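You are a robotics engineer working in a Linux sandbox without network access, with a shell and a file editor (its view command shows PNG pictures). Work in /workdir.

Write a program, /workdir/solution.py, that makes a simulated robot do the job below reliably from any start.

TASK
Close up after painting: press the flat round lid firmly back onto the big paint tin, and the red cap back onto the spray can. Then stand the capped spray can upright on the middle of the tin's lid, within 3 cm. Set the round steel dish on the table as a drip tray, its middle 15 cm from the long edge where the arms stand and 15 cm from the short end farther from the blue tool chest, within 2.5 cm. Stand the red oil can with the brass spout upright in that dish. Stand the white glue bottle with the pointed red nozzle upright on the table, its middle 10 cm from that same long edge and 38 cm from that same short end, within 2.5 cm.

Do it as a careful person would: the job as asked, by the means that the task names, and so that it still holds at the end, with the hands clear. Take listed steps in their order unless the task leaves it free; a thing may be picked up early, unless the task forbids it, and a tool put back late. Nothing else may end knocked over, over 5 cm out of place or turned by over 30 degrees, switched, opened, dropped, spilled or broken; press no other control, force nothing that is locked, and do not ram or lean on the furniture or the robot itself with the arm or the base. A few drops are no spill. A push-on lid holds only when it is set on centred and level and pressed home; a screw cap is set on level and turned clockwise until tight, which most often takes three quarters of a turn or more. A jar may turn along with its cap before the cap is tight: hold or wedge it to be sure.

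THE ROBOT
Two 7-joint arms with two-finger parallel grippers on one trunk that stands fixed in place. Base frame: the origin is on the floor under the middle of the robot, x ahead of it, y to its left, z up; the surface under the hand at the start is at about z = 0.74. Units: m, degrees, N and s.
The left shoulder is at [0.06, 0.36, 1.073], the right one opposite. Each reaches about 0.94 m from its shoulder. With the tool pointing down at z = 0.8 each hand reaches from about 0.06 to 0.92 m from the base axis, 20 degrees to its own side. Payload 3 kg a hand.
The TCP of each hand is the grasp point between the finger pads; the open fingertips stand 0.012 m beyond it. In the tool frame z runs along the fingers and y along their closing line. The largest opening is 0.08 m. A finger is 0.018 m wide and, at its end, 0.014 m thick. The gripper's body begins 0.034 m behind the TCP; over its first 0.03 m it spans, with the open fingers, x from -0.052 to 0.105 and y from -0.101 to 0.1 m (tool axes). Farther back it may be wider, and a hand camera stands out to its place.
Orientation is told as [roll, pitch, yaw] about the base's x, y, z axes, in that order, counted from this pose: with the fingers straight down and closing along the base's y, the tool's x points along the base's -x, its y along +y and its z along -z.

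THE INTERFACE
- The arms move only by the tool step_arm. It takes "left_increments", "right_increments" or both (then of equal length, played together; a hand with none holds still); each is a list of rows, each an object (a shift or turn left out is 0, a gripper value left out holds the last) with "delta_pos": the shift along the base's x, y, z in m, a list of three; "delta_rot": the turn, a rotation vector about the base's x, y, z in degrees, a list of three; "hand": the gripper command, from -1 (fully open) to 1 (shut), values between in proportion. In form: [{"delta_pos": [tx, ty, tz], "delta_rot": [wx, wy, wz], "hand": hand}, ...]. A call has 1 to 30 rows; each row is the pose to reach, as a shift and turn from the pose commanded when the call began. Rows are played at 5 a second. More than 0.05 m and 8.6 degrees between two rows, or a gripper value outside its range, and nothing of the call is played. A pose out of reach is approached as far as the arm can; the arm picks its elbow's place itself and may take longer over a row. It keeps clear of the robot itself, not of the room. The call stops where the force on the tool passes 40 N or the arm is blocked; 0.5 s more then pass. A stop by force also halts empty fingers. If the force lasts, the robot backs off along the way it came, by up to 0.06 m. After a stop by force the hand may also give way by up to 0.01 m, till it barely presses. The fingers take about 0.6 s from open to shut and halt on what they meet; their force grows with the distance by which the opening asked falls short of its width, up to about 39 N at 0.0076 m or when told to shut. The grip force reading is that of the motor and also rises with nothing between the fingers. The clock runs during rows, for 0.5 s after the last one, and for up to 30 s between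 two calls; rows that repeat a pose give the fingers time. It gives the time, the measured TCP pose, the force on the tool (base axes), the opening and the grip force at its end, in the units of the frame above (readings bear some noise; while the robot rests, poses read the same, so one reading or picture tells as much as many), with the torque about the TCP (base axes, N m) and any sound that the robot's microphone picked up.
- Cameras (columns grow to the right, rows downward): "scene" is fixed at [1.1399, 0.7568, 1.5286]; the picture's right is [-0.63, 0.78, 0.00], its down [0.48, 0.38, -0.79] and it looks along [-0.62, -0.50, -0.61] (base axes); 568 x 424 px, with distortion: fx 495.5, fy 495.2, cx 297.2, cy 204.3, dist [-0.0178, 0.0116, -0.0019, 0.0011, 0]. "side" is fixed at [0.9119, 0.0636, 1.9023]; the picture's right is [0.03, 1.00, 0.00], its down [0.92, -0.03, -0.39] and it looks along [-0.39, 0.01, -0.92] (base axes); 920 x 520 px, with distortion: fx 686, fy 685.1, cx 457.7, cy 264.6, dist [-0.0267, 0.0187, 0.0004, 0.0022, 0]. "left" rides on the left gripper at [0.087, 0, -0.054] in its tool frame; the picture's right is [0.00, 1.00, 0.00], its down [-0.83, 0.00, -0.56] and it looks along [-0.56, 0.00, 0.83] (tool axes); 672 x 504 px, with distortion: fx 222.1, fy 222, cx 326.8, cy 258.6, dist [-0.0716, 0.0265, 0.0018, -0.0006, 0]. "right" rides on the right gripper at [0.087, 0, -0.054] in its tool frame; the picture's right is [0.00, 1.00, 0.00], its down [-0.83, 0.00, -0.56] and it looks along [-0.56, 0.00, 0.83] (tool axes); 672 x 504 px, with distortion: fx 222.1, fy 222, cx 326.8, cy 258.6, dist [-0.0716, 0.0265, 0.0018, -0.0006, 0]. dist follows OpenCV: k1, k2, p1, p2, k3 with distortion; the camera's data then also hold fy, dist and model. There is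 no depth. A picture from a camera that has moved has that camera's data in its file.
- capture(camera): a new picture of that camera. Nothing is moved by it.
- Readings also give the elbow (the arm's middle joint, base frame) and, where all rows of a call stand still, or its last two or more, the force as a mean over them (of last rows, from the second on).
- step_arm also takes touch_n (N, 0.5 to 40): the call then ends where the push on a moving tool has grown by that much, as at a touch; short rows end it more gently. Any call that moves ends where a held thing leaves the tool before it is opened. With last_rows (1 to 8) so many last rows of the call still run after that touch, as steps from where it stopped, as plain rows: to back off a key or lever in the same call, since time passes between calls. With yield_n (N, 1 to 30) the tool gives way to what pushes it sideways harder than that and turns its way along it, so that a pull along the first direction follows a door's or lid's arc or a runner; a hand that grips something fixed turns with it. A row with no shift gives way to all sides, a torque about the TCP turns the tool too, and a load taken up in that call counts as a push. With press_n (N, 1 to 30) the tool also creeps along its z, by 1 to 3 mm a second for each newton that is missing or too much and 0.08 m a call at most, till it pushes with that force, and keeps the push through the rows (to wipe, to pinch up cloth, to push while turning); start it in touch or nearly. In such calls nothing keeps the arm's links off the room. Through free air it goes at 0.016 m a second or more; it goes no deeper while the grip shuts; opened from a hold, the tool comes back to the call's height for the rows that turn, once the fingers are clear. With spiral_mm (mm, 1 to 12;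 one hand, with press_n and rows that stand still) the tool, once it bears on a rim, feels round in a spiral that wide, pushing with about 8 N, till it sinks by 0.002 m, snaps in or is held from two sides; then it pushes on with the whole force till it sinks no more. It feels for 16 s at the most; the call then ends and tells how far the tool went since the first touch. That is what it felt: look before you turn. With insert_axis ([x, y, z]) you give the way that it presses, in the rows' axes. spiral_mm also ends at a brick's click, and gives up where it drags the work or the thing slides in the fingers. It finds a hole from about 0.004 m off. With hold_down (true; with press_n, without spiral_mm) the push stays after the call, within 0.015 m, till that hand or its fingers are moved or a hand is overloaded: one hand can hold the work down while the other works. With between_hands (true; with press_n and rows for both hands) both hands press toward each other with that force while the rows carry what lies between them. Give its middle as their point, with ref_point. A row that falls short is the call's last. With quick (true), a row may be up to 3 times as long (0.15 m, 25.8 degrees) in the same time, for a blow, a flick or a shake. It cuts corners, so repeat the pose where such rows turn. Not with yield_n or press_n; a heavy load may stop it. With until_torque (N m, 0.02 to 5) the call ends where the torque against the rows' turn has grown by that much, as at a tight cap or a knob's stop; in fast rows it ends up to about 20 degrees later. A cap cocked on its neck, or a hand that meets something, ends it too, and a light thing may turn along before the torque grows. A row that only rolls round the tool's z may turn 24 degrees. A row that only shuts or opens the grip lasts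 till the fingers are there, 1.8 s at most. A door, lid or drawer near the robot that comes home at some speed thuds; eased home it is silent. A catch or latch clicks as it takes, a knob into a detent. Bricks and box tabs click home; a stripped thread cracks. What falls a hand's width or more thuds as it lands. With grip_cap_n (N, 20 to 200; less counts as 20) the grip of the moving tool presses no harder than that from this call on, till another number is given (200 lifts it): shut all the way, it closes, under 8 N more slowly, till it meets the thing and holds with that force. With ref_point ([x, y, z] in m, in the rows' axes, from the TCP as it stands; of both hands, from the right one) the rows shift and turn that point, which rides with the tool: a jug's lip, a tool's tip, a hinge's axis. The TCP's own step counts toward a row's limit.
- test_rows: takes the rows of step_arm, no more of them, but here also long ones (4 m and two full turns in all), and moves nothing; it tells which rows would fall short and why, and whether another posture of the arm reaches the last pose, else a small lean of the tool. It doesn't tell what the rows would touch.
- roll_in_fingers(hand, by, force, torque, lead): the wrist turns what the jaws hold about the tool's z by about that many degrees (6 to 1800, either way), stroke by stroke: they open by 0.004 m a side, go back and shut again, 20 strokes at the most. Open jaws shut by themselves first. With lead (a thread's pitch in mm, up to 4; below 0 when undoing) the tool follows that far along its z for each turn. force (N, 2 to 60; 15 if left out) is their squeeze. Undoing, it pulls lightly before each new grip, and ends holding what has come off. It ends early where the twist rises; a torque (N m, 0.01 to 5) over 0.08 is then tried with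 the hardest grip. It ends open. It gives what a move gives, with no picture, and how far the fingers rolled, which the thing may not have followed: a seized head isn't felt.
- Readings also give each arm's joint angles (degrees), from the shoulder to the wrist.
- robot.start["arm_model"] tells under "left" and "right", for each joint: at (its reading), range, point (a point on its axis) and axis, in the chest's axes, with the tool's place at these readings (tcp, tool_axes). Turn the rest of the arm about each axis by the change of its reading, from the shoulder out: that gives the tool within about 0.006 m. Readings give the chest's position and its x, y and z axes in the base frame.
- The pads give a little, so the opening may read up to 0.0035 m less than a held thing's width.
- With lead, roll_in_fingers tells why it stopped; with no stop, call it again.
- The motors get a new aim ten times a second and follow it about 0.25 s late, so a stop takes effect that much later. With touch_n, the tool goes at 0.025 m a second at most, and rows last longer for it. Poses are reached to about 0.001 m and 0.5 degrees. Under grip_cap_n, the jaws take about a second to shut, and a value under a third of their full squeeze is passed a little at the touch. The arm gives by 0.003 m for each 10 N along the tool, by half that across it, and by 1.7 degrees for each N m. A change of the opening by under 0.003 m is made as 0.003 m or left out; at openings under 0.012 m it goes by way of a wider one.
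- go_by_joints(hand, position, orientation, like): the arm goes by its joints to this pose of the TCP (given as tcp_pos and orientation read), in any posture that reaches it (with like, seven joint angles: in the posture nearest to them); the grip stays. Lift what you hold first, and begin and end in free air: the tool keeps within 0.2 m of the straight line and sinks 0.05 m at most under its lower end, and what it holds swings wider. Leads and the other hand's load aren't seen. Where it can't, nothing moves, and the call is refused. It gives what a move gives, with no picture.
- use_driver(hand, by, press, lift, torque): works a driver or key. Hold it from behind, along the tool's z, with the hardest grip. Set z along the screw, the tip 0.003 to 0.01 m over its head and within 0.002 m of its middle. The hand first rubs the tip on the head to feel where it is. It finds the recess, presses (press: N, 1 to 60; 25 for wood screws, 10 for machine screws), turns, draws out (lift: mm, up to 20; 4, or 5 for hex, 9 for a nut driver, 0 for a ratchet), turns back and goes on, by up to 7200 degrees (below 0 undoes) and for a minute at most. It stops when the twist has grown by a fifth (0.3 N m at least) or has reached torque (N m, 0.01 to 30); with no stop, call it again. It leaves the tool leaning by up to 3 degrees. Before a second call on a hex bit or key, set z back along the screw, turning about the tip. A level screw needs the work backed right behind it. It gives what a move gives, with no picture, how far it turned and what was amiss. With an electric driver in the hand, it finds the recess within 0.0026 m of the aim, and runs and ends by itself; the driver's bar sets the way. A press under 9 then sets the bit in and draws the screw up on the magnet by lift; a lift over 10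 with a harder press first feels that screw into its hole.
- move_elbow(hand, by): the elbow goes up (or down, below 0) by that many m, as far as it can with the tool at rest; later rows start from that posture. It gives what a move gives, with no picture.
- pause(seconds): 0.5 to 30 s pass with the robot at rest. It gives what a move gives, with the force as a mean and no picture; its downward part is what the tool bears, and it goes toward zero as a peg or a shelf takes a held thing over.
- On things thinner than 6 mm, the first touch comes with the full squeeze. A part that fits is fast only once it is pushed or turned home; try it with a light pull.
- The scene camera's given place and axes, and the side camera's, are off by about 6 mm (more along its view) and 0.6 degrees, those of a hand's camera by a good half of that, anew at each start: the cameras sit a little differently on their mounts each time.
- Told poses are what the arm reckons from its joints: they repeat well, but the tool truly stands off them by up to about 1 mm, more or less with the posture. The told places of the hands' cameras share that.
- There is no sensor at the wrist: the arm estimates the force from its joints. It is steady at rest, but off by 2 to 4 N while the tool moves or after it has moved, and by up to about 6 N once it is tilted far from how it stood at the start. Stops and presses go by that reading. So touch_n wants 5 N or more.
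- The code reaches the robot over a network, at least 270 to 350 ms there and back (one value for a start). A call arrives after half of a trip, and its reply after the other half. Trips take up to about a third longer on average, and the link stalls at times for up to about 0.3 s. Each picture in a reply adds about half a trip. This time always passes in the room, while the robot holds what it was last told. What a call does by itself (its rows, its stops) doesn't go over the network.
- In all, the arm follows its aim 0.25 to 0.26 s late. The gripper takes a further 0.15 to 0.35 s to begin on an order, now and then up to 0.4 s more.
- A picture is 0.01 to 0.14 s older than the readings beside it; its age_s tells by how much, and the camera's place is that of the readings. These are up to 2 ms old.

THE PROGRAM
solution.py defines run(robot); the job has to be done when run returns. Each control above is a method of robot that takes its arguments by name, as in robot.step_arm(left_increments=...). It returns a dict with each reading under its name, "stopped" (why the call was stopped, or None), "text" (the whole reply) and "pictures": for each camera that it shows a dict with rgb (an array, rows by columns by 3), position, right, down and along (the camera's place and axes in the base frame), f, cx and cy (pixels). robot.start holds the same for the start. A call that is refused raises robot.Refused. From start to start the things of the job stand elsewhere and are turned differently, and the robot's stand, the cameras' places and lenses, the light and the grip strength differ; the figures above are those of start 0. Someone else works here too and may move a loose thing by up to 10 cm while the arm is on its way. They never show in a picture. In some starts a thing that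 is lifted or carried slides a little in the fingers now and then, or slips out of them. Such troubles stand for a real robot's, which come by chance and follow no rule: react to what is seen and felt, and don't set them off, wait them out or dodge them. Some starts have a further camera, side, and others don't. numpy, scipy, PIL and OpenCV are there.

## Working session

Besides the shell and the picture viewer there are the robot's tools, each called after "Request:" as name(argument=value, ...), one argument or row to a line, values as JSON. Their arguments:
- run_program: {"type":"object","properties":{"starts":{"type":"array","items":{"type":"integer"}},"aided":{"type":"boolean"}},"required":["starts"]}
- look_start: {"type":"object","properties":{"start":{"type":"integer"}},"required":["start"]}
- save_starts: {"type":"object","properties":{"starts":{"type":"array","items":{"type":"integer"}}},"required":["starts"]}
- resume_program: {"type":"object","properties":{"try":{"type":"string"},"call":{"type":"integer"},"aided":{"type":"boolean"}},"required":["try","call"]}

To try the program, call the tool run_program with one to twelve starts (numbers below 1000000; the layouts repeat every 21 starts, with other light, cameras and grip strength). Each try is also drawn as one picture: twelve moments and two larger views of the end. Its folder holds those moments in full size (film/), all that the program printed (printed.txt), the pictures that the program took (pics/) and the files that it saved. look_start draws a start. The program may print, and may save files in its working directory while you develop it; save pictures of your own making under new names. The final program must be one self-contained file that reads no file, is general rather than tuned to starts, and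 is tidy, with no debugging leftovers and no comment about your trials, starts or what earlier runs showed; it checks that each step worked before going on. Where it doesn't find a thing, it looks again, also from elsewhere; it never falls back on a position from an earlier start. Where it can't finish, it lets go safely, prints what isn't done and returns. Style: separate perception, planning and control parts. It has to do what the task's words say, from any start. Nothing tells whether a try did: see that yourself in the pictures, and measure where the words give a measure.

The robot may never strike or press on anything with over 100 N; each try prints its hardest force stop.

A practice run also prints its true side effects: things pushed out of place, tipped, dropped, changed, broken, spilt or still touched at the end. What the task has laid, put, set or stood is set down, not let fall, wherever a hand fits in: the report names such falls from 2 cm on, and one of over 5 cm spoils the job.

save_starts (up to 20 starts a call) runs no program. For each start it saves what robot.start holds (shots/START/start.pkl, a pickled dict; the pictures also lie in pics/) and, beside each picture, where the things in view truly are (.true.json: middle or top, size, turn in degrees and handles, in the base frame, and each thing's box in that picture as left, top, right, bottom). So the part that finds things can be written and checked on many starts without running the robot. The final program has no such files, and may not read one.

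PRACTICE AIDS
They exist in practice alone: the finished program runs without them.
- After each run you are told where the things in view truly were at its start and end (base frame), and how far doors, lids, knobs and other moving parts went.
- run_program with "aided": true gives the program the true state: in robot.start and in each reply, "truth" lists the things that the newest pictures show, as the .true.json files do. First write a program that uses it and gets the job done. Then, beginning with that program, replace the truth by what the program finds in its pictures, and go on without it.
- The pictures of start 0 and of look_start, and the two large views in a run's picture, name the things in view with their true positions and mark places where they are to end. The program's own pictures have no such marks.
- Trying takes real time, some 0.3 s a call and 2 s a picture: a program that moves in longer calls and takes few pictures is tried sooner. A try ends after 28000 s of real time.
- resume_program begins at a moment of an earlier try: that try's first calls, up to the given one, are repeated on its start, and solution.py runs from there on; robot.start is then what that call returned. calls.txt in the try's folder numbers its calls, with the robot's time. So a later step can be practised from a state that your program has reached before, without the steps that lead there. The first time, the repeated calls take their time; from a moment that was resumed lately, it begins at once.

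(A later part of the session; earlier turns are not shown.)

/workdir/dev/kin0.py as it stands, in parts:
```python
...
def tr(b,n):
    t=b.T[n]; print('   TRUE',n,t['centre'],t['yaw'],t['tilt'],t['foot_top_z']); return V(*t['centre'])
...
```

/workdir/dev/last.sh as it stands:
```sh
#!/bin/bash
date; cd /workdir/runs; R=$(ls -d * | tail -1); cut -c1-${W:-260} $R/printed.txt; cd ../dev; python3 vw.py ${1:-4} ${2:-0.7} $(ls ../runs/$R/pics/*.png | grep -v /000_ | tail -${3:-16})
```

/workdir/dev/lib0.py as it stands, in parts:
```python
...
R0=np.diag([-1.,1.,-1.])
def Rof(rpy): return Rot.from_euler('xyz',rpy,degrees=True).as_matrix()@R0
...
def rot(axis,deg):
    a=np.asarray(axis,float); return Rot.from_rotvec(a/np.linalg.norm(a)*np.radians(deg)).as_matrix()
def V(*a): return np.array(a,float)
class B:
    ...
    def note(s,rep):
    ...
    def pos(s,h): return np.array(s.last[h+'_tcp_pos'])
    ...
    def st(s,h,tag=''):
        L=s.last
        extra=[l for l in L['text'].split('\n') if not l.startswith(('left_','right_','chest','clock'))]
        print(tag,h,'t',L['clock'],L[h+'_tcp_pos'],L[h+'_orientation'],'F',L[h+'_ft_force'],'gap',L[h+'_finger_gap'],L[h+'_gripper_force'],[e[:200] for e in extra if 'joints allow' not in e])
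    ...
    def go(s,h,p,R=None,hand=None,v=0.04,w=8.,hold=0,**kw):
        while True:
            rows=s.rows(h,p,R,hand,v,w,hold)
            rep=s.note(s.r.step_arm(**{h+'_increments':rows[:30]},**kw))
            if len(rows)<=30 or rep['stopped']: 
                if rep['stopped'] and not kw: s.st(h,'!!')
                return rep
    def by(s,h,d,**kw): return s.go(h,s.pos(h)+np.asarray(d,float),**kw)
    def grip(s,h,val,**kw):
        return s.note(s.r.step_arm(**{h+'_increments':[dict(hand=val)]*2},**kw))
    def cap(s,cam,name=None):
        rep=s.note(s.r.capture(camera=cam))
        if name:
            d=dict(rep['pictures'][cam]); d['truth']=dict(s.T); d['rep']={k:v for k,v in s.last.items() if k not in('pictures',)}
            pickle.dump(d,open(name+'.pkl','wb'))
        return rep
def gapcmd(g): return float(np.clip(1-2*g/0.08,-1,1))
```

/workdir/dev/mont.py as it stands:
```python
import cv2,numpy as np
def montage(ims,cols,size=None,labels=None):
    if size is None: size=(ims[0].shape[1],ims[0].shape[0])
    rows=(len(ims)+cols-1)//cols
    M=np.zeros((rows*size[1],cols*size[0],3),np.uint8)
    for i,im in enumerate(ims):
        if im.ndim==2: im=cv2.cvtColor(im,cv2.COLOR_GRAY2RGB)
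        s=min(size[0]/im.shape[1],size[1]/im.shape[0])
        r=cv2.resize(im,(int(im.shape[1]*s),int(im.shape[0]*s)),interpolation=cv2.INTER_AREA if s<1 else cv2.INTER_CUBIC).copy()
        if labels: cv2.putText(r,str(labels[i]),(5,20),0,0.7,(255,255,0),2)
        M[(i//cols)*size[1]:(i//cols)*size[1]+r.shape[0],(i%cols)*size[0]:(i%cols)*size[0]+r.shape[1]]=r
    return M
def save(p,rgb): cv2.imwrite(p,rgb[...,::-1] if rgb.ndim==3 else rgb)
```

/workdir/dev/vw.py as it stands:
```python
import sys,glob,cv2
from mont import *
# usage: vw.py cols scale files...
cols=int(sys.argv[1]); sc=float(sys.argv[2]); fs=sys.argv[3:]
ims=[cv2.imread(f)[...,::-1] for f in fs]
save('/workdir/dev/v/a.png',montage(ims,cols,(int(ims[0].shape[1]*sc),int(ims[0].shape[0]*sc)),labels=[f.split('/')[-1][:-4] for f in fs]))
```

```bash
W=200 /workdir/dev/last.sh 2 1 4
```

```text
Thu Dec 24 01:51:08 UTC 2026
   TRUE lid [0.666, 0.411, 0.898] -111.0 5 [0.887, 0.909]
   TRUE paint tin [0.678, 0.395, 0.818] -28.0 0 [0.74, 0.897]
 left t 53.6 [0.6392, 0.4418, 0.913] [0.0, 0.0, -50.2] F [-0.6, -1.3, -0.7] gap 0.0 30.2 ["stopped in row 12 (left hand): the force on the tool changed by as much as was asked; the commanded pose now 
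   TRUE lid [0.665, 0.411, 0.899] -111.0 0 [0.897, 0.901]
0 left t 54.8 [0.6409, 0.4414, 0.9126] [0.2, 0.0, -50.1] F [-4.2, 1.2, 9.3] gap 0.0 29.7 []
   TRUE lid [0.667, 0.41, 0.899] -111.0 0 [0.897, 0.901]
1 left t 56.1 [0.6422, 0.4401, 0.9126] [0.2, 0.0, -50.0] F [-3.5, 2.0, 8.9] gap 0.0 29.7 []
   TRUE lid [0.669, 0.409, 0.899] -111.0 0 [0.897, 0.901]
2 left t 57.3 [0.6434, 0.4393, 0.9127] [0.2, 0.0, -50.0] F [-3.6, 1.3, 9.4] gap 0.0 30.5 []
   TRUE lid [0.67, 0.408, 0.899] -111.0 0 [0.897, 0.9]
3 left t 58.8 [0.6445, 0.437, 0.9126] [0.3, 0.0, -50.0] F [-1.0, 1.8, 7.6] gap 0.0 30.6 []
   TRUE lid [0.671, 0.406, 0.899] -111.0 0 [0.897, 0.9]
4 left t 60.0 [0.6455, 0.4352, 0.9127] [0.3, 0.0, -50.0] F [-1.9, 1.6, 6.9] gap 0.0 30.1 []
   TRUE lid [0.672, 0.404, 0.899] -111.0 0 [0.897, 0.901]
5 left t 61.3 [0.6464, 0.4343, 0.9127] [0.3, 0.0, -50.0] F [-3.0, 1.5, 8.8] gap 0.0 30.3 []
   TRUE lid [0.673, 0.403, 0.899] -111.0 0 [0.896, 0.901]
6 left t 62.5 [0.6482, 0.4321, 0.9127] [0.3, 0.1, -50.0] F [-2.3, 1.8, 10.3] gap 0.0 30.3 []
   TRUE lid [0.674, 0.401, 0.898] -111.0 1 [0.895, 0.901]
7 left t 63.8 [0.6494, 0.43, 0.9122] [0.3, 0.1, -50.0] F [-0.2, 1.1, 5.3] gap 0.0 30.3 []
   TRUE lid [0.676, 0.399, 0.897] -111.0 2 [0.892, 0.902]
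8 left t 65.2 [0.65, 0.4291, 0.9121] [0.3, 0.1, -50.0] F [-2.2, 2.7, 7.6] gap 0.0 30.0 []
   TRUE lid [0.676, 0.398, 0.897] -111.0 2 [0.892, 0.902]
9 left t 66.4 [0.6515, 0.4252, 0.9108] [0.1, 0.0, -50.1] F [-3.1, 2.2, 4.4] gap 0.0 30.1 []
   TRUE lid [0.677, 0.396, 0.897] -111.0 0 [0.895, 0.898]
10 left t 67.7 [0.6517, 0.425, 0.9107] [0.2, 0.0, -50.1] F [-4.7, 3.3, 8.2] gap 0.0 30.7 []
   TRUE lid [0.678, 0.396, 0.897] -111.0 0 [0.895, 0.899]
11 left t 68.9 [0.6523, 0.4243, 0.9108] [0.2, 0.0, -50.0] F [-3.9, 4.5, 8.7] gap 0.0 30.3 []
   TRUE lid [0.678, 0.395, 0.897] -111.0 0 [0.895, 0.899]
   TRUE lid [0.678, 0.395, 0.897] -111.0 0 [0.895, 0.898]
touch left t 74.0 [0.6787, 0.3953, 0.9109] [-0.1, -0.1, -49.8] F [-1.9, -1.2, -0.9] gap 0.0 30.1 ["stopped in row 10 (left hand): the force on the tool changed by as much as was asked; the commanded p
   TRUE lid [0.678, 0.395, 0.897] -111.0 0 [0.895, 0.898]
10 left t 76.3 [0.679, 0.3953, 0.9107] [0.2, -0.3, -49.8] F [-2.9, -1.8, 10.3] gap 0.0 29.9 []
   TRUE lid [0.679, 0.395, 0.897] -111.0 0 [0.895, 0.898]
15 left t 78.5 [0.6791, 0.3953, 0.9107] [0.3, -0.3, -49.8] F [-4.9, -1.9, 15.9] gap 0.0 30.7 []
   TRUE lid [0.679, 0.395, 0.897] -111.0 0 [0.895, 0.898]
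20 left t 80.7 [0.6795, 0.3953, 0.9105] [0.4, -0.3, -49.8] F [-6.2, -1.8, 19.8] gap 0.0 30.3 []
   TRUE lid [0.679, 0.395, 0.897] -111.0 0 [0.895, 0.898]
25 left t 83.0 [0.6797, 0.3953, 0.9104] [0.4, -0.4, -49.8] F [-8.6, -1.9, 25.6] gap 0.0 30.1 []
   TRUE lid [0.679, 0.395, 0.897] -111.0 0 [0.895, 0.898]
30 left t 85.2 [0.6785, 0.3954, 0.9129] [0.4, -0.3, -49.8] F [-11.6, -2.1, 29.3] gap 0.0 29.8 ['heard: snap']
   TRUE lid [0.678, 0.395, 0.899] -111.0 0 [0.898, 0.901]
   TRUE lid [0.678, 0.395, 0.899] -111.0 0 [0.898, 0.901]
```

```bash
cd /workdir/dev && cat > e4.py <<'EOF'
def run(robot):
    b=B(robot); h='left'
    C=tr(b,'cap'); S=tr(b,'spray can'); O=tr(b,'oil can'); G=tr(b,'glue bottle'); D=tr(b,'steel parts dish')
    b.go('right',[0.45,-0.45,1.08])
    R=Rof([0,0,-40])
    b.go(h,[C[0],C[1],0.95],R); b.go(h,[C[0],C[1],0.815],R); b.go(h,[C[0],C[1],0.815],R);b.cap(h,'cap1'); b.go(h,[C[0],C[1],0.77],R,v=0.015)
    b.grip(h,1); b.st(h,'grip'); b.cap(h,'cap2'); C=tr(b,'cap'); off=b.pos(h)-C
    b.by(h,[0,0,0.24],v=0.03); b.st(h,'lift'); b.cap(h,'cap3'); tr(b,'cap')
    p=S+off
    b.go(h,[p[0],p[1],1.01],R); b.go(h,[p[0],p[1],0.96],R); b.cap(h,'cap4'); b.st(h); tr(b,'cap')
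    b.go(h,[p[0],p[1],0.88],R,v=0.004,touch_n=5); b.st(h,'touch'); tr(b,'cap'); tr(b,'spray can')
    for f in (8,12,16,20,25,30):
        r=b.go(h,None,hold=6,press_n=f); b.st(h,f); tr(b,'cap'); tr(b,'spray can')
        if 'snap' in r['text']: break
    b.cap(h,'cap5')
    b.by(h,[0,0,0.015],v=0.003); b.note(robot.pause(seconds=1)); b.st(h,'pull'); tr(b,'cap'); tr(b,'spray can'); b.cap(h,'cap6')
    b.by(h,[0,0,-0.02],v=0.002,touch_n=5); b.st(h,'down'); b.grip(h,-1); b.by(h,[0,0,0.12]); b.cap(h,'cap7'); tr(b,'cap'); tr(b,'spray can')
    b.go(h,[0.5,0.3,1.1],R0)
    def view(h,name,cam,az):
        R=Rof([0,-35,az]); p=V(*cam)-R@V(0.087,0,-0.054)
        b.go(h,[p[0],p[1],1.08],R); b.go(h,p,R); b.cap(h,name); b.go(h,[p[0],p[1],1.08],R)
    def ring(h,name,c,az,d,z): view(h,name,[c[0]-d*np.cos(np.radians(az)),c[1]-d*np.sin(np.radians(az)),z],az)
    ring(h,'glue1',G,-13,0.18,0.85)
    ring(h,'oil1',O+0.02*V(np.cos(np.radians(-123)),np.sin(np.radians(-123)),0),-33,0.19,0.87)
    b.go(h,[0.5,0.5,1.1],R0)
    ring('right','dish1',D,0,0.22,0.80)
    ring('right','glue2',G,77,0.2,0.88)
EOF
cat lib0.py kin0.py e4.py > ../solution.py
```

```text
(no output)
```

Request:
run_program(
  starts=[0],
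  aided=true,
)

```text
start 0: the program ran to its end; ended at 76 s after 42 calls; force stops 2, the hardest at 55 N; side effects: none; picture: runs/008_start0/film.png
truly, at the start (base frame, m): paint tin middle [0.678, 0.395, 0.818], turned -28.0 degrees; spray can middle [0.437, -0.067, 0.829], turned 138.0 degrees; lid middle [0.49, 0.34, 0.742], turned -90.0 degrees; steel parts dish middle [0.587, -0.3, 0.761], turned -78.0 degrees; table front strip top [0.51, 0.17, 0.74], turned -90.0 degrees; oil can middle [0.584, -0.021, 0.833], turned -123.0 degrees; parts dish top [0.587, -0.3, 0.754], turned -78.0 degrees; glue bottle middle [0.699, 0.244, 0.827], turned -103.0 degrees; red test probe middle [0.741, -0.138, 0.773], turned 155.0 degrees; wall switch middle [0.737, -0.121, 0.756], turned -98.0 degrees; lid middle [0.5, 0.18, 0.766], turned -90.0 degrees; red test lead middle [0.77, -0.137, 0.765]; red lead plug middle [0.756, -0.172, 0.744], turned 146.0 degrees; black test lead middle [0.764, -0.133, 0.747]; spare lead with a bare end middle [0.806, -0.119, 0.767]
truly, at the end (base frame, m): paint tin middle [0.679, 0.396, 0.818], turned -29.0 degrees; spray can middle [0.436, -0.066, 0.829], turned 138.0 degrees; lid middle [0.49, 0.34, 0.742], turned -90.0 degrees; steel parts dish middle [0.587, -0.3, 0.761], turned -78.0 degrees; table front strip top [0.51, 0.17, 0.74], turned -90.0 degrees; oil can middle [0.584, -0.021, 0.833], turned -123.0 degrees; parts dish top [0.587, -0.3, 0.754], turned -78.0 degrees; glue bottle middle [0.699, 0.244, 0.827], turned -103.0 degrees; 3 mm hex key middle [0.817, 0.091, 0.757], turned -74.0 degrees; 2.5 mm hex key middle [0.817, 0.085, 0.757], turned -74.0 degrees; 2.2 mm hex key middle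 [0.817, 0.08, 0.757], turned -74.0 degrees; lid middle [0.436, -0.066, 0.913], turned -90.0 degrees; 2 mm hex key middle [0.817, 0.078, 0.757], turned -74.0 degrees; 1.5 mm hex key middle [0.818, 0.074, 0.757], turned -74.0 degrees; 1.3 mm hex key middle [0.818, 0.071, 0.757], turned -74.0 degrees; 2.1 mm hex key middle [0.798, 0.054, 0.744], turned -170.0 degrees
truly, parts that move: wall switch toggle turns from -26 (shut) to 26 (open) degrees: -26 at the start, -26 to -26 on the way, -26 at the end
rip left t 11.3 [0.4998, 0.18, 0.7707] [0.0, -0.1, -40.0] F [0.0, -1.4, -0.4] gap 0.0652 38.6 []
   TRUE cap [0.5, 0.179, 0.766] -90.0 0 [0.74, 0.791]
lift left t 14.3 [0.4993, 0.1801, 1.0114] [0.0, -0.1, -40.0] F [-1.8, -1.8, -2.6] gap 0.0652 38.8 []
   TRUE cap [0.5, 0.179, 1.006] -90.0 0 [0.98, 1.032]
 left t 18.3 [0.4373, -0.0659, 0.9606] [0.0, 0.0, -39.8] F [-0.4, -1.3, -1.7] gap 0.0652 38.4 []
   TRUE cap [0.438, -0.066, 0.956] -90.0 0 [0.93, 0.981]
touch left t 22.4 [0.4366, -0.0661, 0.9189] [0.0, 0.0, -39.8] F [0.3, 0.3, 0.6] gap 0.0652 38.8 ["stopped in row 13 (left hand): the force on the tool changed by as much as was asked; the commanded pose now lies on the row's line, as far along as the tool got"]
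   TRUE cap [0.437, -0.067, 0.914] -90.0 0 [0.888, 0.94]
   TRUE spray can [0.437, -0.067, 0.829] 138.0 0 [0.74, 0.919]
8 left t 24.6 [0.4369, -0.0664, 0.9186] [-0.1, -0.2, -39.9] F [-2.0, -0.4, 9.2] gap 0.0652 38.8 []
   TRUE cap [0.438, -0.067, 0.914] -90.0 0 [0.888, 0.94]
   TRUE spray can [0.437, -0.067, 0.829] 138.0 0 [0.74, 0.919]
12 left t 26.9 [0.4368, -0.0664, 0.9176] [-0.1, -0.2, -39.9] F [-2.4, -2.1, 11.2] gap 0.0652 38.6 ['heard: snap']
   TRUE cap [0.437, -0.067, 0.913] -90.0 0 [0.887, 0.939]
   TRUE spray can [0.437, -0.067, 0.829] 138.0 0 [0.74, 0.919]
pull left t 31.3 [0.4367, -0.0657, 0.925] [0.0, 0.3, -39.9] F [-0.6, -0.2, -6.3] gap 0.0652 38.7 []
   TRUE cap [0.437, -0.066, 0.92] -90.0 0 [0.894, 0.946]
   TRUE spray can [0.437, -0.066, 0.837] 138.0 0 [0.747, 0.926]
down left t 34.4 [0.4367, -0.0659, 0.9181] [0.0, 0.3, -39.9] F [-0.5, -1.1, -3.6] gap 0.0652 38.7 ["stopped in row 8 (left hand): the force on the tool changed by as much as was asked; the commanded pose now lies on the row's line, as far along as the tool got"]
   TRUE cap [0.436, -0.065, 0.913] -90.0 0 [0.887, 0.939]
   TRUE spray can [0.436, -0.065, 0.829] 138.0 0 [0.74, 0.919]
!! left t 44.9 [0.623, 0.2598, 0.8753] [0.7, -34.9, -13.6] F [-1.7, -2.8, -2.1] gap 0.0799 0.1 ['stops so far: 1, the hardest at 40 N', 'stopped in row 6 (left hand): the force on the tool passed its limit at 40 N (the readings are from after the stop); the commanded pose is now the measured one']
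!! left t 52.2 [0.4989, 0.0083, 0.9136] [-5.6, -35.0, -30.0] F [0.3, -2.6, -1.2] gap 0.0799 0.1 ['stops so far: 2, the hardest at 55 N', 'stopped in row 6 (left hand): the force on the tool passed its limit at 55 N (the readings are from after the stop); the commanded pose is now the measured one']
```

```bash
W=200 /workdir/dev/last.sh 4 0.7 12; ls /workdir/runs/008*
```

```text
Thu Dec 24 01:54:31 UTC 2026
   TRUE cap [0.5, 0.18, 0.766] -90.0 0 [0.74, 0.791]
   TRUE spray can [0.437, -0.067, 0.829] 138.0 0 [0.74, 0.919]
   TRUE oil can [0.584, -0.021, 0.833] -123.0 0 [0.74, 0.926]
   TRUE glue bottle [0.699, 0.244, 0.827] -103.0 0 [0.74, 0.915]
   TRUE steel parts dish [0.587, -0.3, 0.761] -78.0 0 [0.74, 0.782]
grip left t 11.3 [0.4998, 0.18, 0.7707] [0.0, -0.1, -40.0] F [0.0, -1.4, -0.4] gap 0.0652 38.6 []
   TRUE cap [0.5, 0.179, 0.766] -90.0 0 [0.74, 0.791]
lift left t 14.3 [0.4993, 0.1801, 1.0114] [0.0, -0.1, -40.0] F [-1.8, -1.8, -2.6] gap 0.0652 38.8 []
   TRUE cap [0.5, 0.179, 1.006] -90.0 0 [0.98, 1.032]
 left t 18.3 [0.4373, -0.0659, 0.9606] [0.0, 0.0, -39.8] F [-0.4, -1.3, -1.7] gap 0.0652 38.4 []
   TRUE cap [0.438, -0.066, 0.956] -90.0 0 [0.93, 0.981]
touch left t 22.4 [0.4366, -0.0661, 0.9189] [0.0, 0.0, -39.8] F [0.3, 0.3, 0.6] gap 0.0652 38.8 ["stopped in row 13 (left hand): the force on the tool changed by as much as was asked; the commanded po
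   TRUE cap [0.437, -0.067, 0.914] -90.0 0 [0.888, 0.94]
   TRUE spray can [0.437, -0.067, 0.829] 138.0 0 [0.74, 0.919]
8 left t 24.6 [0.4369, -0.0664, 0.9186] [-0.1, -0.2, -39.9] F [-2.0, -0.4, 9.2] gap 0.0652 38.8 []
   TRUE cap [0.438, -0.067, 0.914] -90.0 0 [0.888, 0.94]
   TRUE spray can [0.437, -0.067, 0.829] 138.0 0 [0.74, 0.919]
12 left t 26.9 [0.4368, -0.0664, 0.9176] [-0.1, -0.2, -39.9] F [-2.4, -2.1, 11.2] gap 0.0652 38.6 ['heard: snap']
   TRUE cap [0.437, -0.067, 0.913] -90.0 0 [0.887, 0.939]
   TRUE spray can [0.437, -0.067, 0.829] 138.0 0 [0.74, 0.919]
pull left t 31.3 [0.4367, -0.0657, 0.925] [0.0, 0.3, -39.9] F [-0.6, -0.2, -6.3] gap 0.0652 38.7 []
   TRUE cap [0.437, -0.066, 0.92] -90.0 0 [0.894, 0.946]
   TRUE spray can [0.437, -0.066, 0.837] 138.0 0 [0.747, 0.926]
down left t 34.4 [0.4367, -0.0659, 0.9181] [0.0, 0.3, -39.9] F [-0.5, -1.1, -3.6] gap 0.0652 38.7 ["stopped in row 8 (left hand): the force on the tool changed by as much as was asked; the commanded p
   TRUE cap [0.436, -0.065, 0.913] -90.0 0 [0.887, 0.939]
   TRUE spray can [0.436, -0.065, 0.829] 138.0 0 [0.74, 0.919]
!! left t 44.9 [0.623, 0.2598, 0.8753] [0.7, -34.9, -13.6] F [-1.7, -2.8, -2.1] gap 0.0799 0.1 ['stops so far: 1, the hardest at 40 N', 'stopped in row 6 (left hand): the force on the tool passed its 
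!! left t 52.2 [0.4989, 0.0083, 0.9136] [-5.6, -35.0, -30.0] F [0.3, -2.6, -1.2] gap 0.0799 0.1 ['stops so far: 2, the hardest at 55 N', 'stopped in row 6 (left hand): the force on the tool passed its
calls.txt
cap1.pkl
cap2.pkl
cap3.pkl
cap4.pkl
cap5.pkl
cap6.pkl
cap7.pkl
dish1.pkl
film
film.png
glue1.pkl
glue2.pkl
oil1.pkl
pics
printed.txt
solution.py
```

View /workdir/dev/v/a.png

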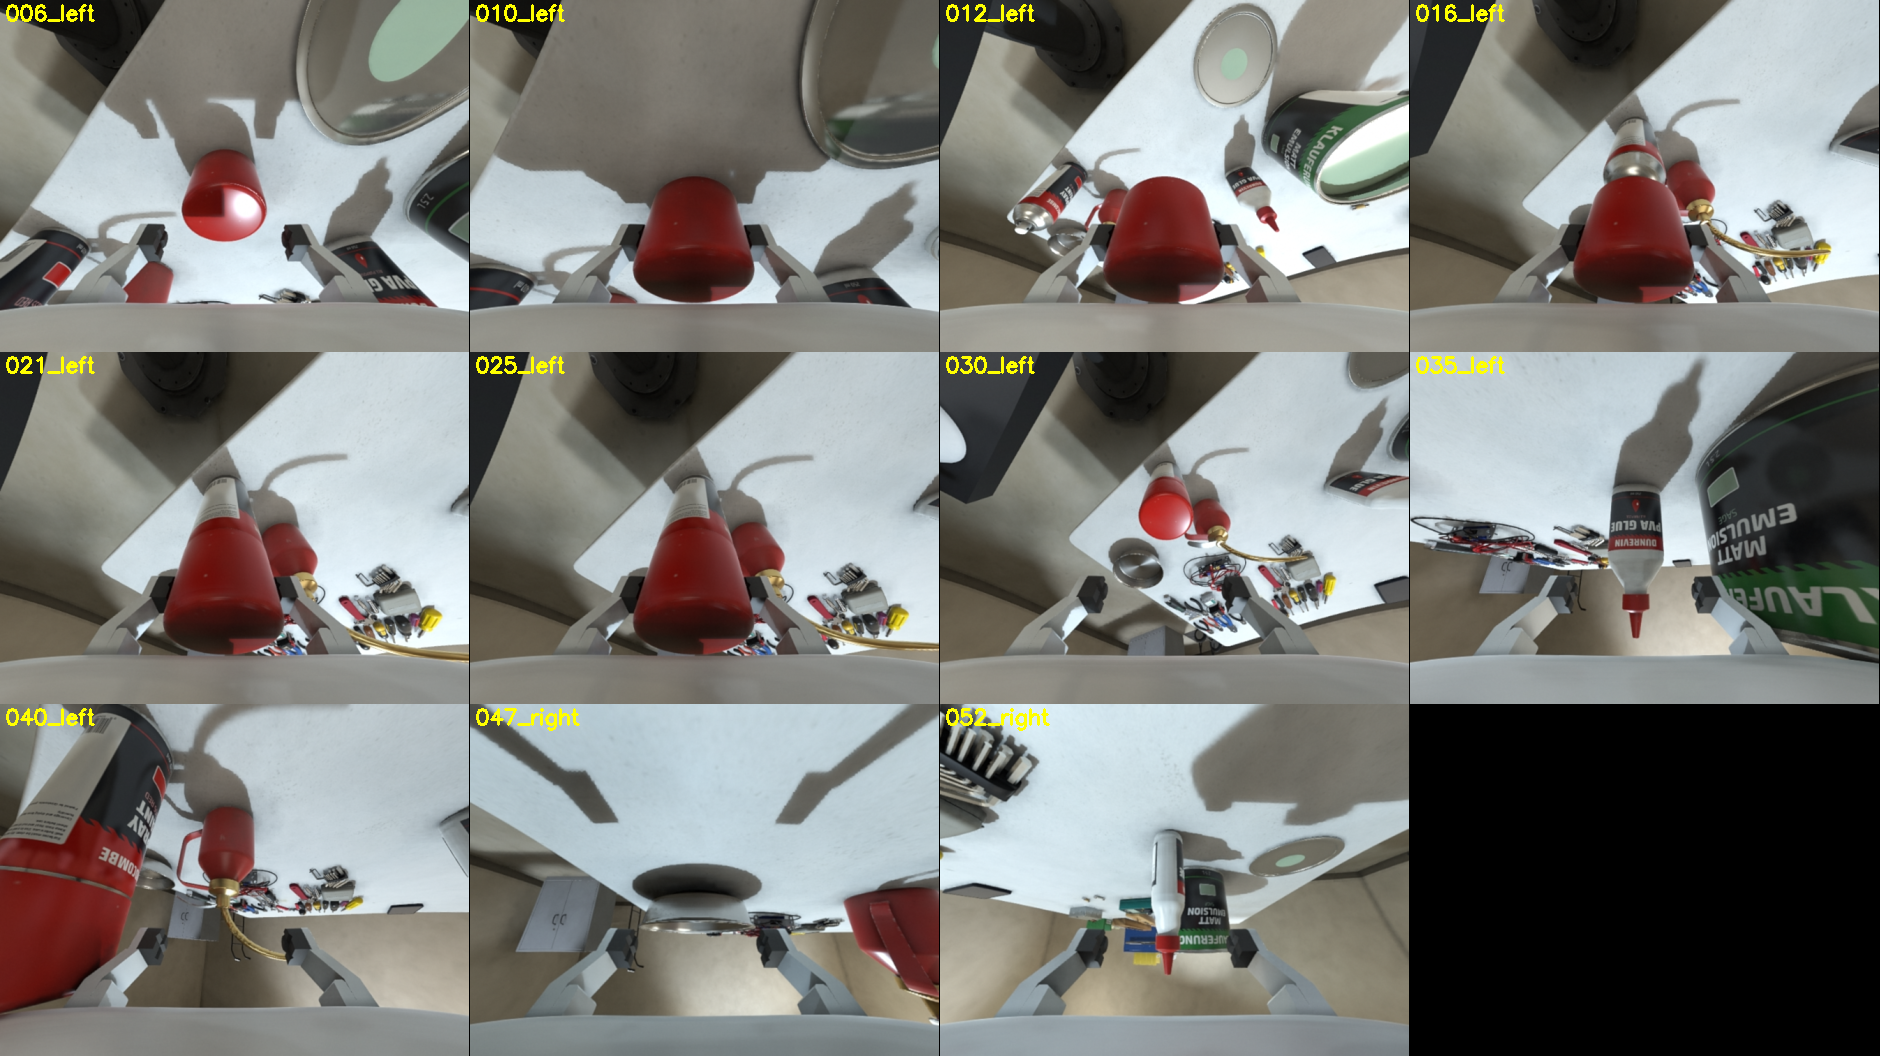

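```bash
cd /workdir/dev && cat > t2.py <<'EOF'
exec(open('lib0.py').read())
from mont import *; import json
def proj(c,P):
    d=P-np.array(c['position']); z=d@c['along']; x=d@c['right']/z; y=d@c['down']/z
    k1,k2,p1,p2,k3=c['dist']; r=x*x+y*y; g=1+k1*r+k2*r*r
    return np.stack([c['f']*(x*g+2*p1*x*y+p2*(r+2*x*x))+c['cx'],c['fy']*(y*g+p1*(r+2*y*y)+2*p2*x*y)+c['cy']],-1)
def ld(p):
    if p.endswith('pkl'): return pickle.load(open(p,'rb'))
    c=json.load(open(p+'.json')); c['rgb']=cv2.imread(p+'.png')[...,::-1]; return c
def ortho(c,ctr,az=None,w=(-0.06,0.06),s=3000):
    if az is None:
        d=V(*ctr)-np.array(c['position'])[:2]; az=np.degrees(np.arctan2(d[1],d[0]))+90
    u=V(np.cos(np.radians(az)),np.sin(np.radians(az)),0)
    a,z=np.meshgrid(np.arange(w[0],w[1],1/s),np.arange(0.2,-0.02,-1/s))
    P=V(*ctr,0.74)+a[...,None]*u+z[...,None]*V(0,0,1)
    im=cv2.remap(np.ascontiguousarray(c['rgb']),proj(c,P).astype(np.float32),None,cv2.INTER_CUBIC)
    for zz in np.arange(0,0.2,0.01):
        for aa in np.arange(w[0],w[1],0.01):
            cv2.circle(im,(int((aa-w[0])*s),int((0.2-zz)*s)),2 if abs(aa)<1e-4 or round(zz*100)%5==0 else 1,(0,255,255),-1)
    return im
R='../runs/008_start0/'
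O=V(0.584,-0.021)+0.026*V(np.cos(np.radians(-123)),np.sin(np.radians(-123)))
r1=np.hstack([ortho(ld(R+'oil1.pkl'),O,-123,(-0.13,0.09)),ortho(ld(R+'glue1.pkl'),(0.699,0.244),None,(-0.05,0.05)),ortho(ld(R+'glue2.pkl'),(0.699,0.244),None,(-0.04,0.04)),ortho(ld(R+'dish1.pkl'),(0.587,-0.3),None,(-0.09,0.09))])
R3='../runs/003_start0/pics/'
r2=np.hstack([ortho(ld(R3+'059_right'),O,-123,(-0.13,0.09)),ortho(ld(R3+'052_right'),(0.437,-0.067),None,(-0.05,0.05)),ortho(ld('../shots/0/pics/000_scene'),(0.437,-0.067),None,(-0.04,0.04)),ortho(ld('../runs/004_start0/pics/021_left'),(0.678,0.395),None,(-0.09,0.09))])
save('v/a.png',np.vstack([r1,r2]))
EOF
python3 t2.py
```

```text
(no output)
```

View /workdir/dev/v/a.png

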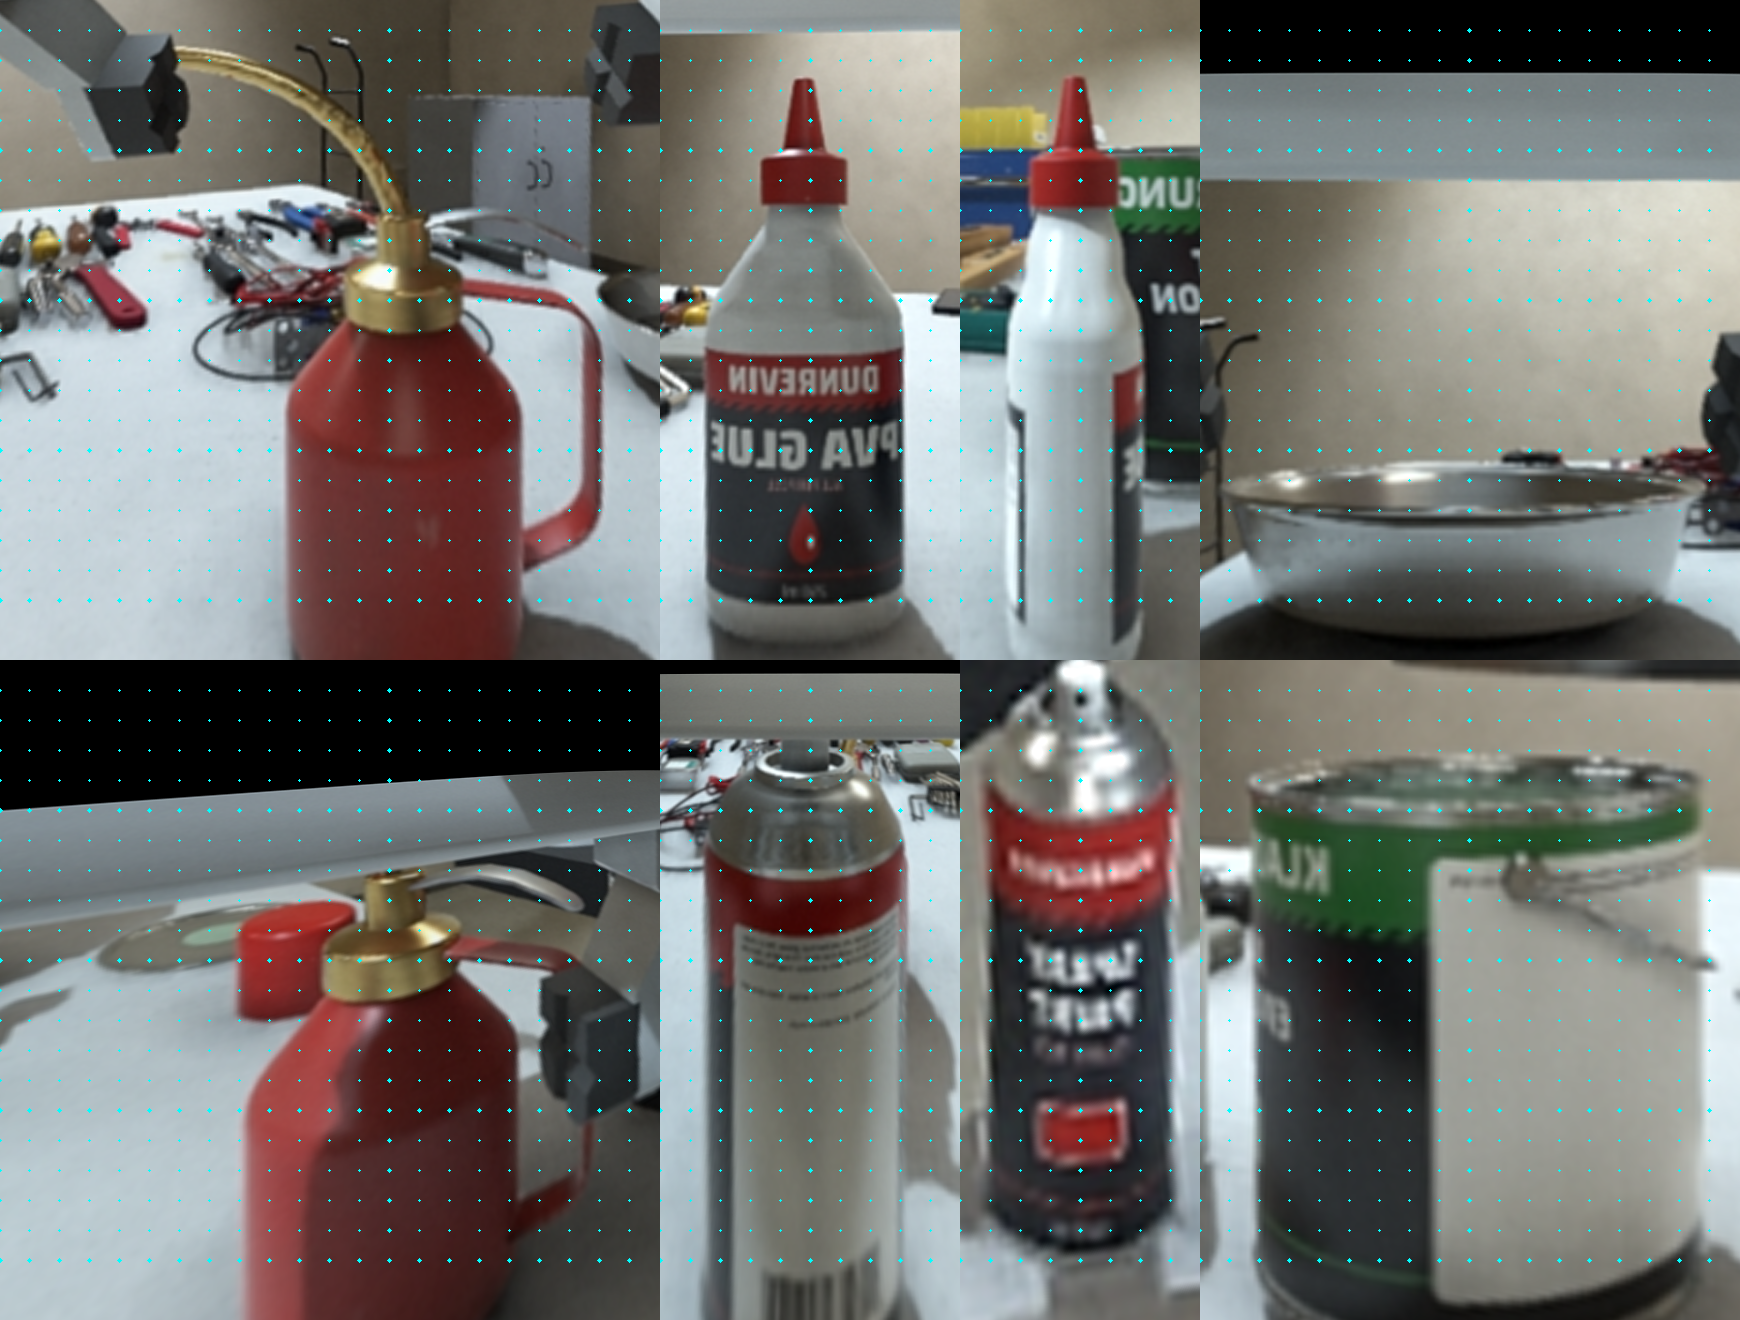

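```bash
cd /workdir/dev && cat > e5.py <<'EOF'
def RR(yaw,a=0,bb=0): return rot([0,0,1],yaw)@Rot.from_rotvec([a,bb,0],degrees=True).as_matrix()@R0
def run(robot):
    b=B(robot); h='right'
    O=tr(b,'oil can'); G=tr(b,'glue bottle'); D=tr(b,'steel parts dish')
    def lift(h,n,p,R,gap,name):
        b.go(h,[p[0],p[1],1.05],R,hand=gapcmd(gap)); b.go(h,p+V(0,0,0.07),R); b.cap(h,name+'a'); b.go(h,p,R,v=0.005,touch_n=6); b.st(h,'at'); tr(b,n)
        b.grip(h,1); b.st(h,'grip'); tr(b,n)
        b.by(h,[0,0,0.03],v=0.01,hold=3); b.st(h,'lift'); b.cap(h,name+'b'); tr(b,n)
        b.by(h,[0.02,0,0],v=0.02); b.by(h,[-0.02,0,0],v=0.02); tr(b,n)
        b.by(h,[0,0,-0.045],v=0.004,touch_n=6); b.st(h,'down'); tr(b,n); b.grip(h,gapcmd(gap)); b.by(h,[0,0,0.15]); tr(b,n)
    for k,(s,z,t) in enumerate([(-0.018,0.158,0),(0,0.124,-35)]):
        O=tr(b,'oil can'); y=b.T['oil can']['yaw']; u=V(np.cos(np.radians(y)),np.sin(np.radians(y)),0)
        p=O+u*(0.029+s); p[2]=0.74+z
        lift(h,'oil can',p,RR(y+180,0,t),0.045,'oil%d'%k)
    for k,a in enumerate([0,-15]):
        D=tr(b,'steel parts dish'); p=D+V(0,0.070,0); p[2]=0.74+0.031
        lift(h,'steel parts dish',p,RR(0,a,0),0.03,'dish%d'%k)
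    b.go(h,[0.4,-0.45,1.1],R0)
    h='left'
    p=G.copy(); p[2]=0.74+0.141
    lift(h,'glue bottle',p,RR(10,0,-40),0.06,'glue')
    L=tr(b,'lid')
    b.go(h,[L[0],L[1],1.0],R0); b.go(h,[L[0]+0.015,L[1],0.762],hand=gapcmd(0.05))
    b.by(h,[0,0,-0.02],v=0.002,touch_n=5); b.st(h,'touch')
    b.go(h,None,hold=4,press_n=8); b.st(h)
    for v,f in ((0.005,8),(0.01,8),(0.015,8),(0.01,12)):
        b.by(h,[-0.02,0.06,0],v=v,press_n=f); b.st(h,v); tr(b,'lid')
    b.by(h,[0,0,0.1])
EOF
cat lib0.py kin0.py e5.py > ../solution.py
```

```text
(no output)
```

Request:
run_program(
  starts=[0],
  aided=true,
)

```text
start 0: the program ran to its end; ended at 126 s after 70 calls; force stops 0; side effects: none; picture: runs/009_start0/film.png
truly, at the start (base frame, m): paint tin middle [0.678, 0.395, 0.818], turned -28.0 degrees; spray can middle [0.437, -0.067, 0.829], turned 138.0 degrees; lid middle [0.49, 0.34, 0.742], turned -90.0 degrees; steel parts dish middle [0.587, -0.3, 0.761], turned -78.0 degrees; table front strip top [0.51, 0.17, 0.74], turned -90.0 degrees; oil can middle [0.584, -0.021, 0.833], turned -123.0 degrees; parts dish top [0.587, -0.3, 0.754], turned -78.0 degrees; glue bottle middle [0.699, 0.244, 0.827], turned -103.0 degrees; red test probe middle [0.741, -0.138, 0.773], turned 155.0 degrees; wall switch middle [0.737, -0.121, 0.756], turned -98.0 degrees; lid middle [0.5, 0.18, 0.766], turned -90.0 degrees; red test lead middle [0.77, -0.137, 0.765]; red lead plug middle [0.756, -0.172, 0.744], turned 146.0 degrees; black test lead middle [0.764, -0.133, 0.747]; spare lead with a bare end middle [0.806, -0.119, 0.767]
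truly, at the end (base frame, m): paint tin middle [0.678, 0.395, 0.818], turned -28.0 degrees; spray can middle [0.437, -0.067, 0.829], turned 138.0 degrees; lid middle [0.423, 0.537, 0.742], turned -89.0 degrees; steel parts dish middle [0.591, -0.278, 0.761], turned -77.0 degrees; table front strip top [0.51, 0.17, 0.74], turned -90.0 degrees; oil can middle [0.61, 0.021, 0.833], turned -123.0 degrees; parts dish top [0.591, -0.278, 0.754], turned -77.0 degrees; glue bottle middle [0.699, 0.244, 0.827], turned -103.0 degrees; lid middle [0.5, 0.18, 0.766], turned -90.0 degrees; multimeter dial middle [0.836, 0.56, 0.779], turned to -60.0 degrees (shut -60.0, open 60.0); multimeter middle [0.85, 0.56, 0.757], turned -90.0 degrees
truly, parts that move: wall switch toggle turns from -26 (shut) to 26 (open) degrees: -26 at the start, -26 to -26 on the way, -26 at the end; multimeter dial turns from -60 (shut) to 60 (open) degrees: -60 at the start, -60 to -60 on the way, -60 at the end
rts dish [0.591, -0.28, 0.785] -77.0 5 [0.757, 0.813]
   TRUE steel parts dish [0.591, -0.28, 0.785] -77.0 4 [0.757, 0.813]
down right t 78.6 [0.5911, -0.2122, 0.7782] [-15.5, -0.2, -0.1] F [0.5, -0.5, -2.1] gap 0.0025 38.6 ["stopped in row 9 (right hand): the force on the tool changed by as much as was asked; the commanded pose now lies on the row's line, as far along as the tool got"]
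   TRUE steel parts dish [0.591, -0.28, 0.763] -77.0 3 [0.737, 0.79]
   TRUE steel parts dish [0.591, -0.278, 0.761] -77.0 0 [0.74, 0.782]
at left t 93.3 [0.6993, 0.2439, 0.8803] [-0.1, -40.1, 9.8] F [-0.9, -2.5, -1.7] gap 0.0599 0.0 []
   TRUE glue bottle [0.699, 0.244, 0.827] -103.0 0 [0.74, 0.915]
grip left t 95.2 [0.6992, 0.244, 0.8804] [0.0, -40.1, 9.7] F [-1.2, -2.6, -1.1] gap 0.029 39.5 []
   TRUE glue bottle [0.699, 0.244, 0.828] -103.0 0 [0.74, 0.915]
lift left t 97.4 [0.699, 0.244, 0.9106] [-0.1, -40.1, 9.8] F [-1.1, -2.8, -4.8] gap 0.029 39.2 []
   TRUE glue bottle [0.699, 0.244, 0.857] -103.0 0 [0.77, 0.945]
   TRUE glue bottle [0.699, 0.244, 0.857] -103.0 0 [0.77, 0.945]
down left t 103.4 [0.6996, 0.2437, 0.8806] [0.0, -39.9, 9.8] F [-1.1, -3.3, -1.2] gap 0.029 39.8 ["stopped in row 11 (left hand): the force on the tool changed by as much as was asked; the commanded pose now lies on the row's line, as far along as the tool got"]
   TRUE glue bottle [0.699, 0.244, 0.828] -103.0 0 [0.74, 0.915]
   TRUE glue bottle [0.699, 0.244, 0.827] -103.0 0 [0.74, 0.915]
   TRUE lid [0.49, 0.34, 0.742] -90.0 0 [0.74, 0.743]
touch left t 112.8 [0.5053, 0.3401, 0.7557] [0.0, 0.0, -0.1] F [-0.8, -1.6, -1.5] gap 0.05 0.0 ["stopped in row 5 (left hand): the force on the tool changed by as much as was asked; the commanded pose now lies on the row's line, as far along as the tool got"]
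 left t 114.6 [0.5056, 0.3401, 0.7555] [0.0, -0.1, -0.1] F [-3.0, -1.3, 6.2] gap 0.05 0.0 []
0.005 left t 118.1 [0.4868, 0.3994, 0.7557] [0.0, -0.2, -0.1] F [0.9, -5.6, 8.2] gap 0.05 0.1 []
   TRUE lid [0.474, 0.392, 0.742] -90.0 0 [0.74, 0.743]
0.01 left t 120.3 [0.4667, 0.4596, 0.7556] [0.0, -0.2, -0.1] F [-0.2, -5.2, 8.4] gap 0.0499 0.1 []
   TRUE lid [0.458, 0.439, 0.742] -90.0 0 [0.74, 0.743]
0.015 left t 122.2 [0.4461, 0.5196, 0.7557] [0.0, -0.2, -0.1] F [0.2, -4.2, 6.6] gap 0.0499 0.0 []
   TRUE lid [0.441, 0.487, 0.742] -89.0 0 [0.74, 0.743]
0.01 left t 124.4 [0.4266, 0.5792, 0.7553] [-0.1, -0.2, -0.2] F [1.7, -6.4, 13.6] gap 0.05 0.2 []
   TRUE lid [0.424, 0.536, 0.742] -89.0 0 [0.74, 0.744]
```

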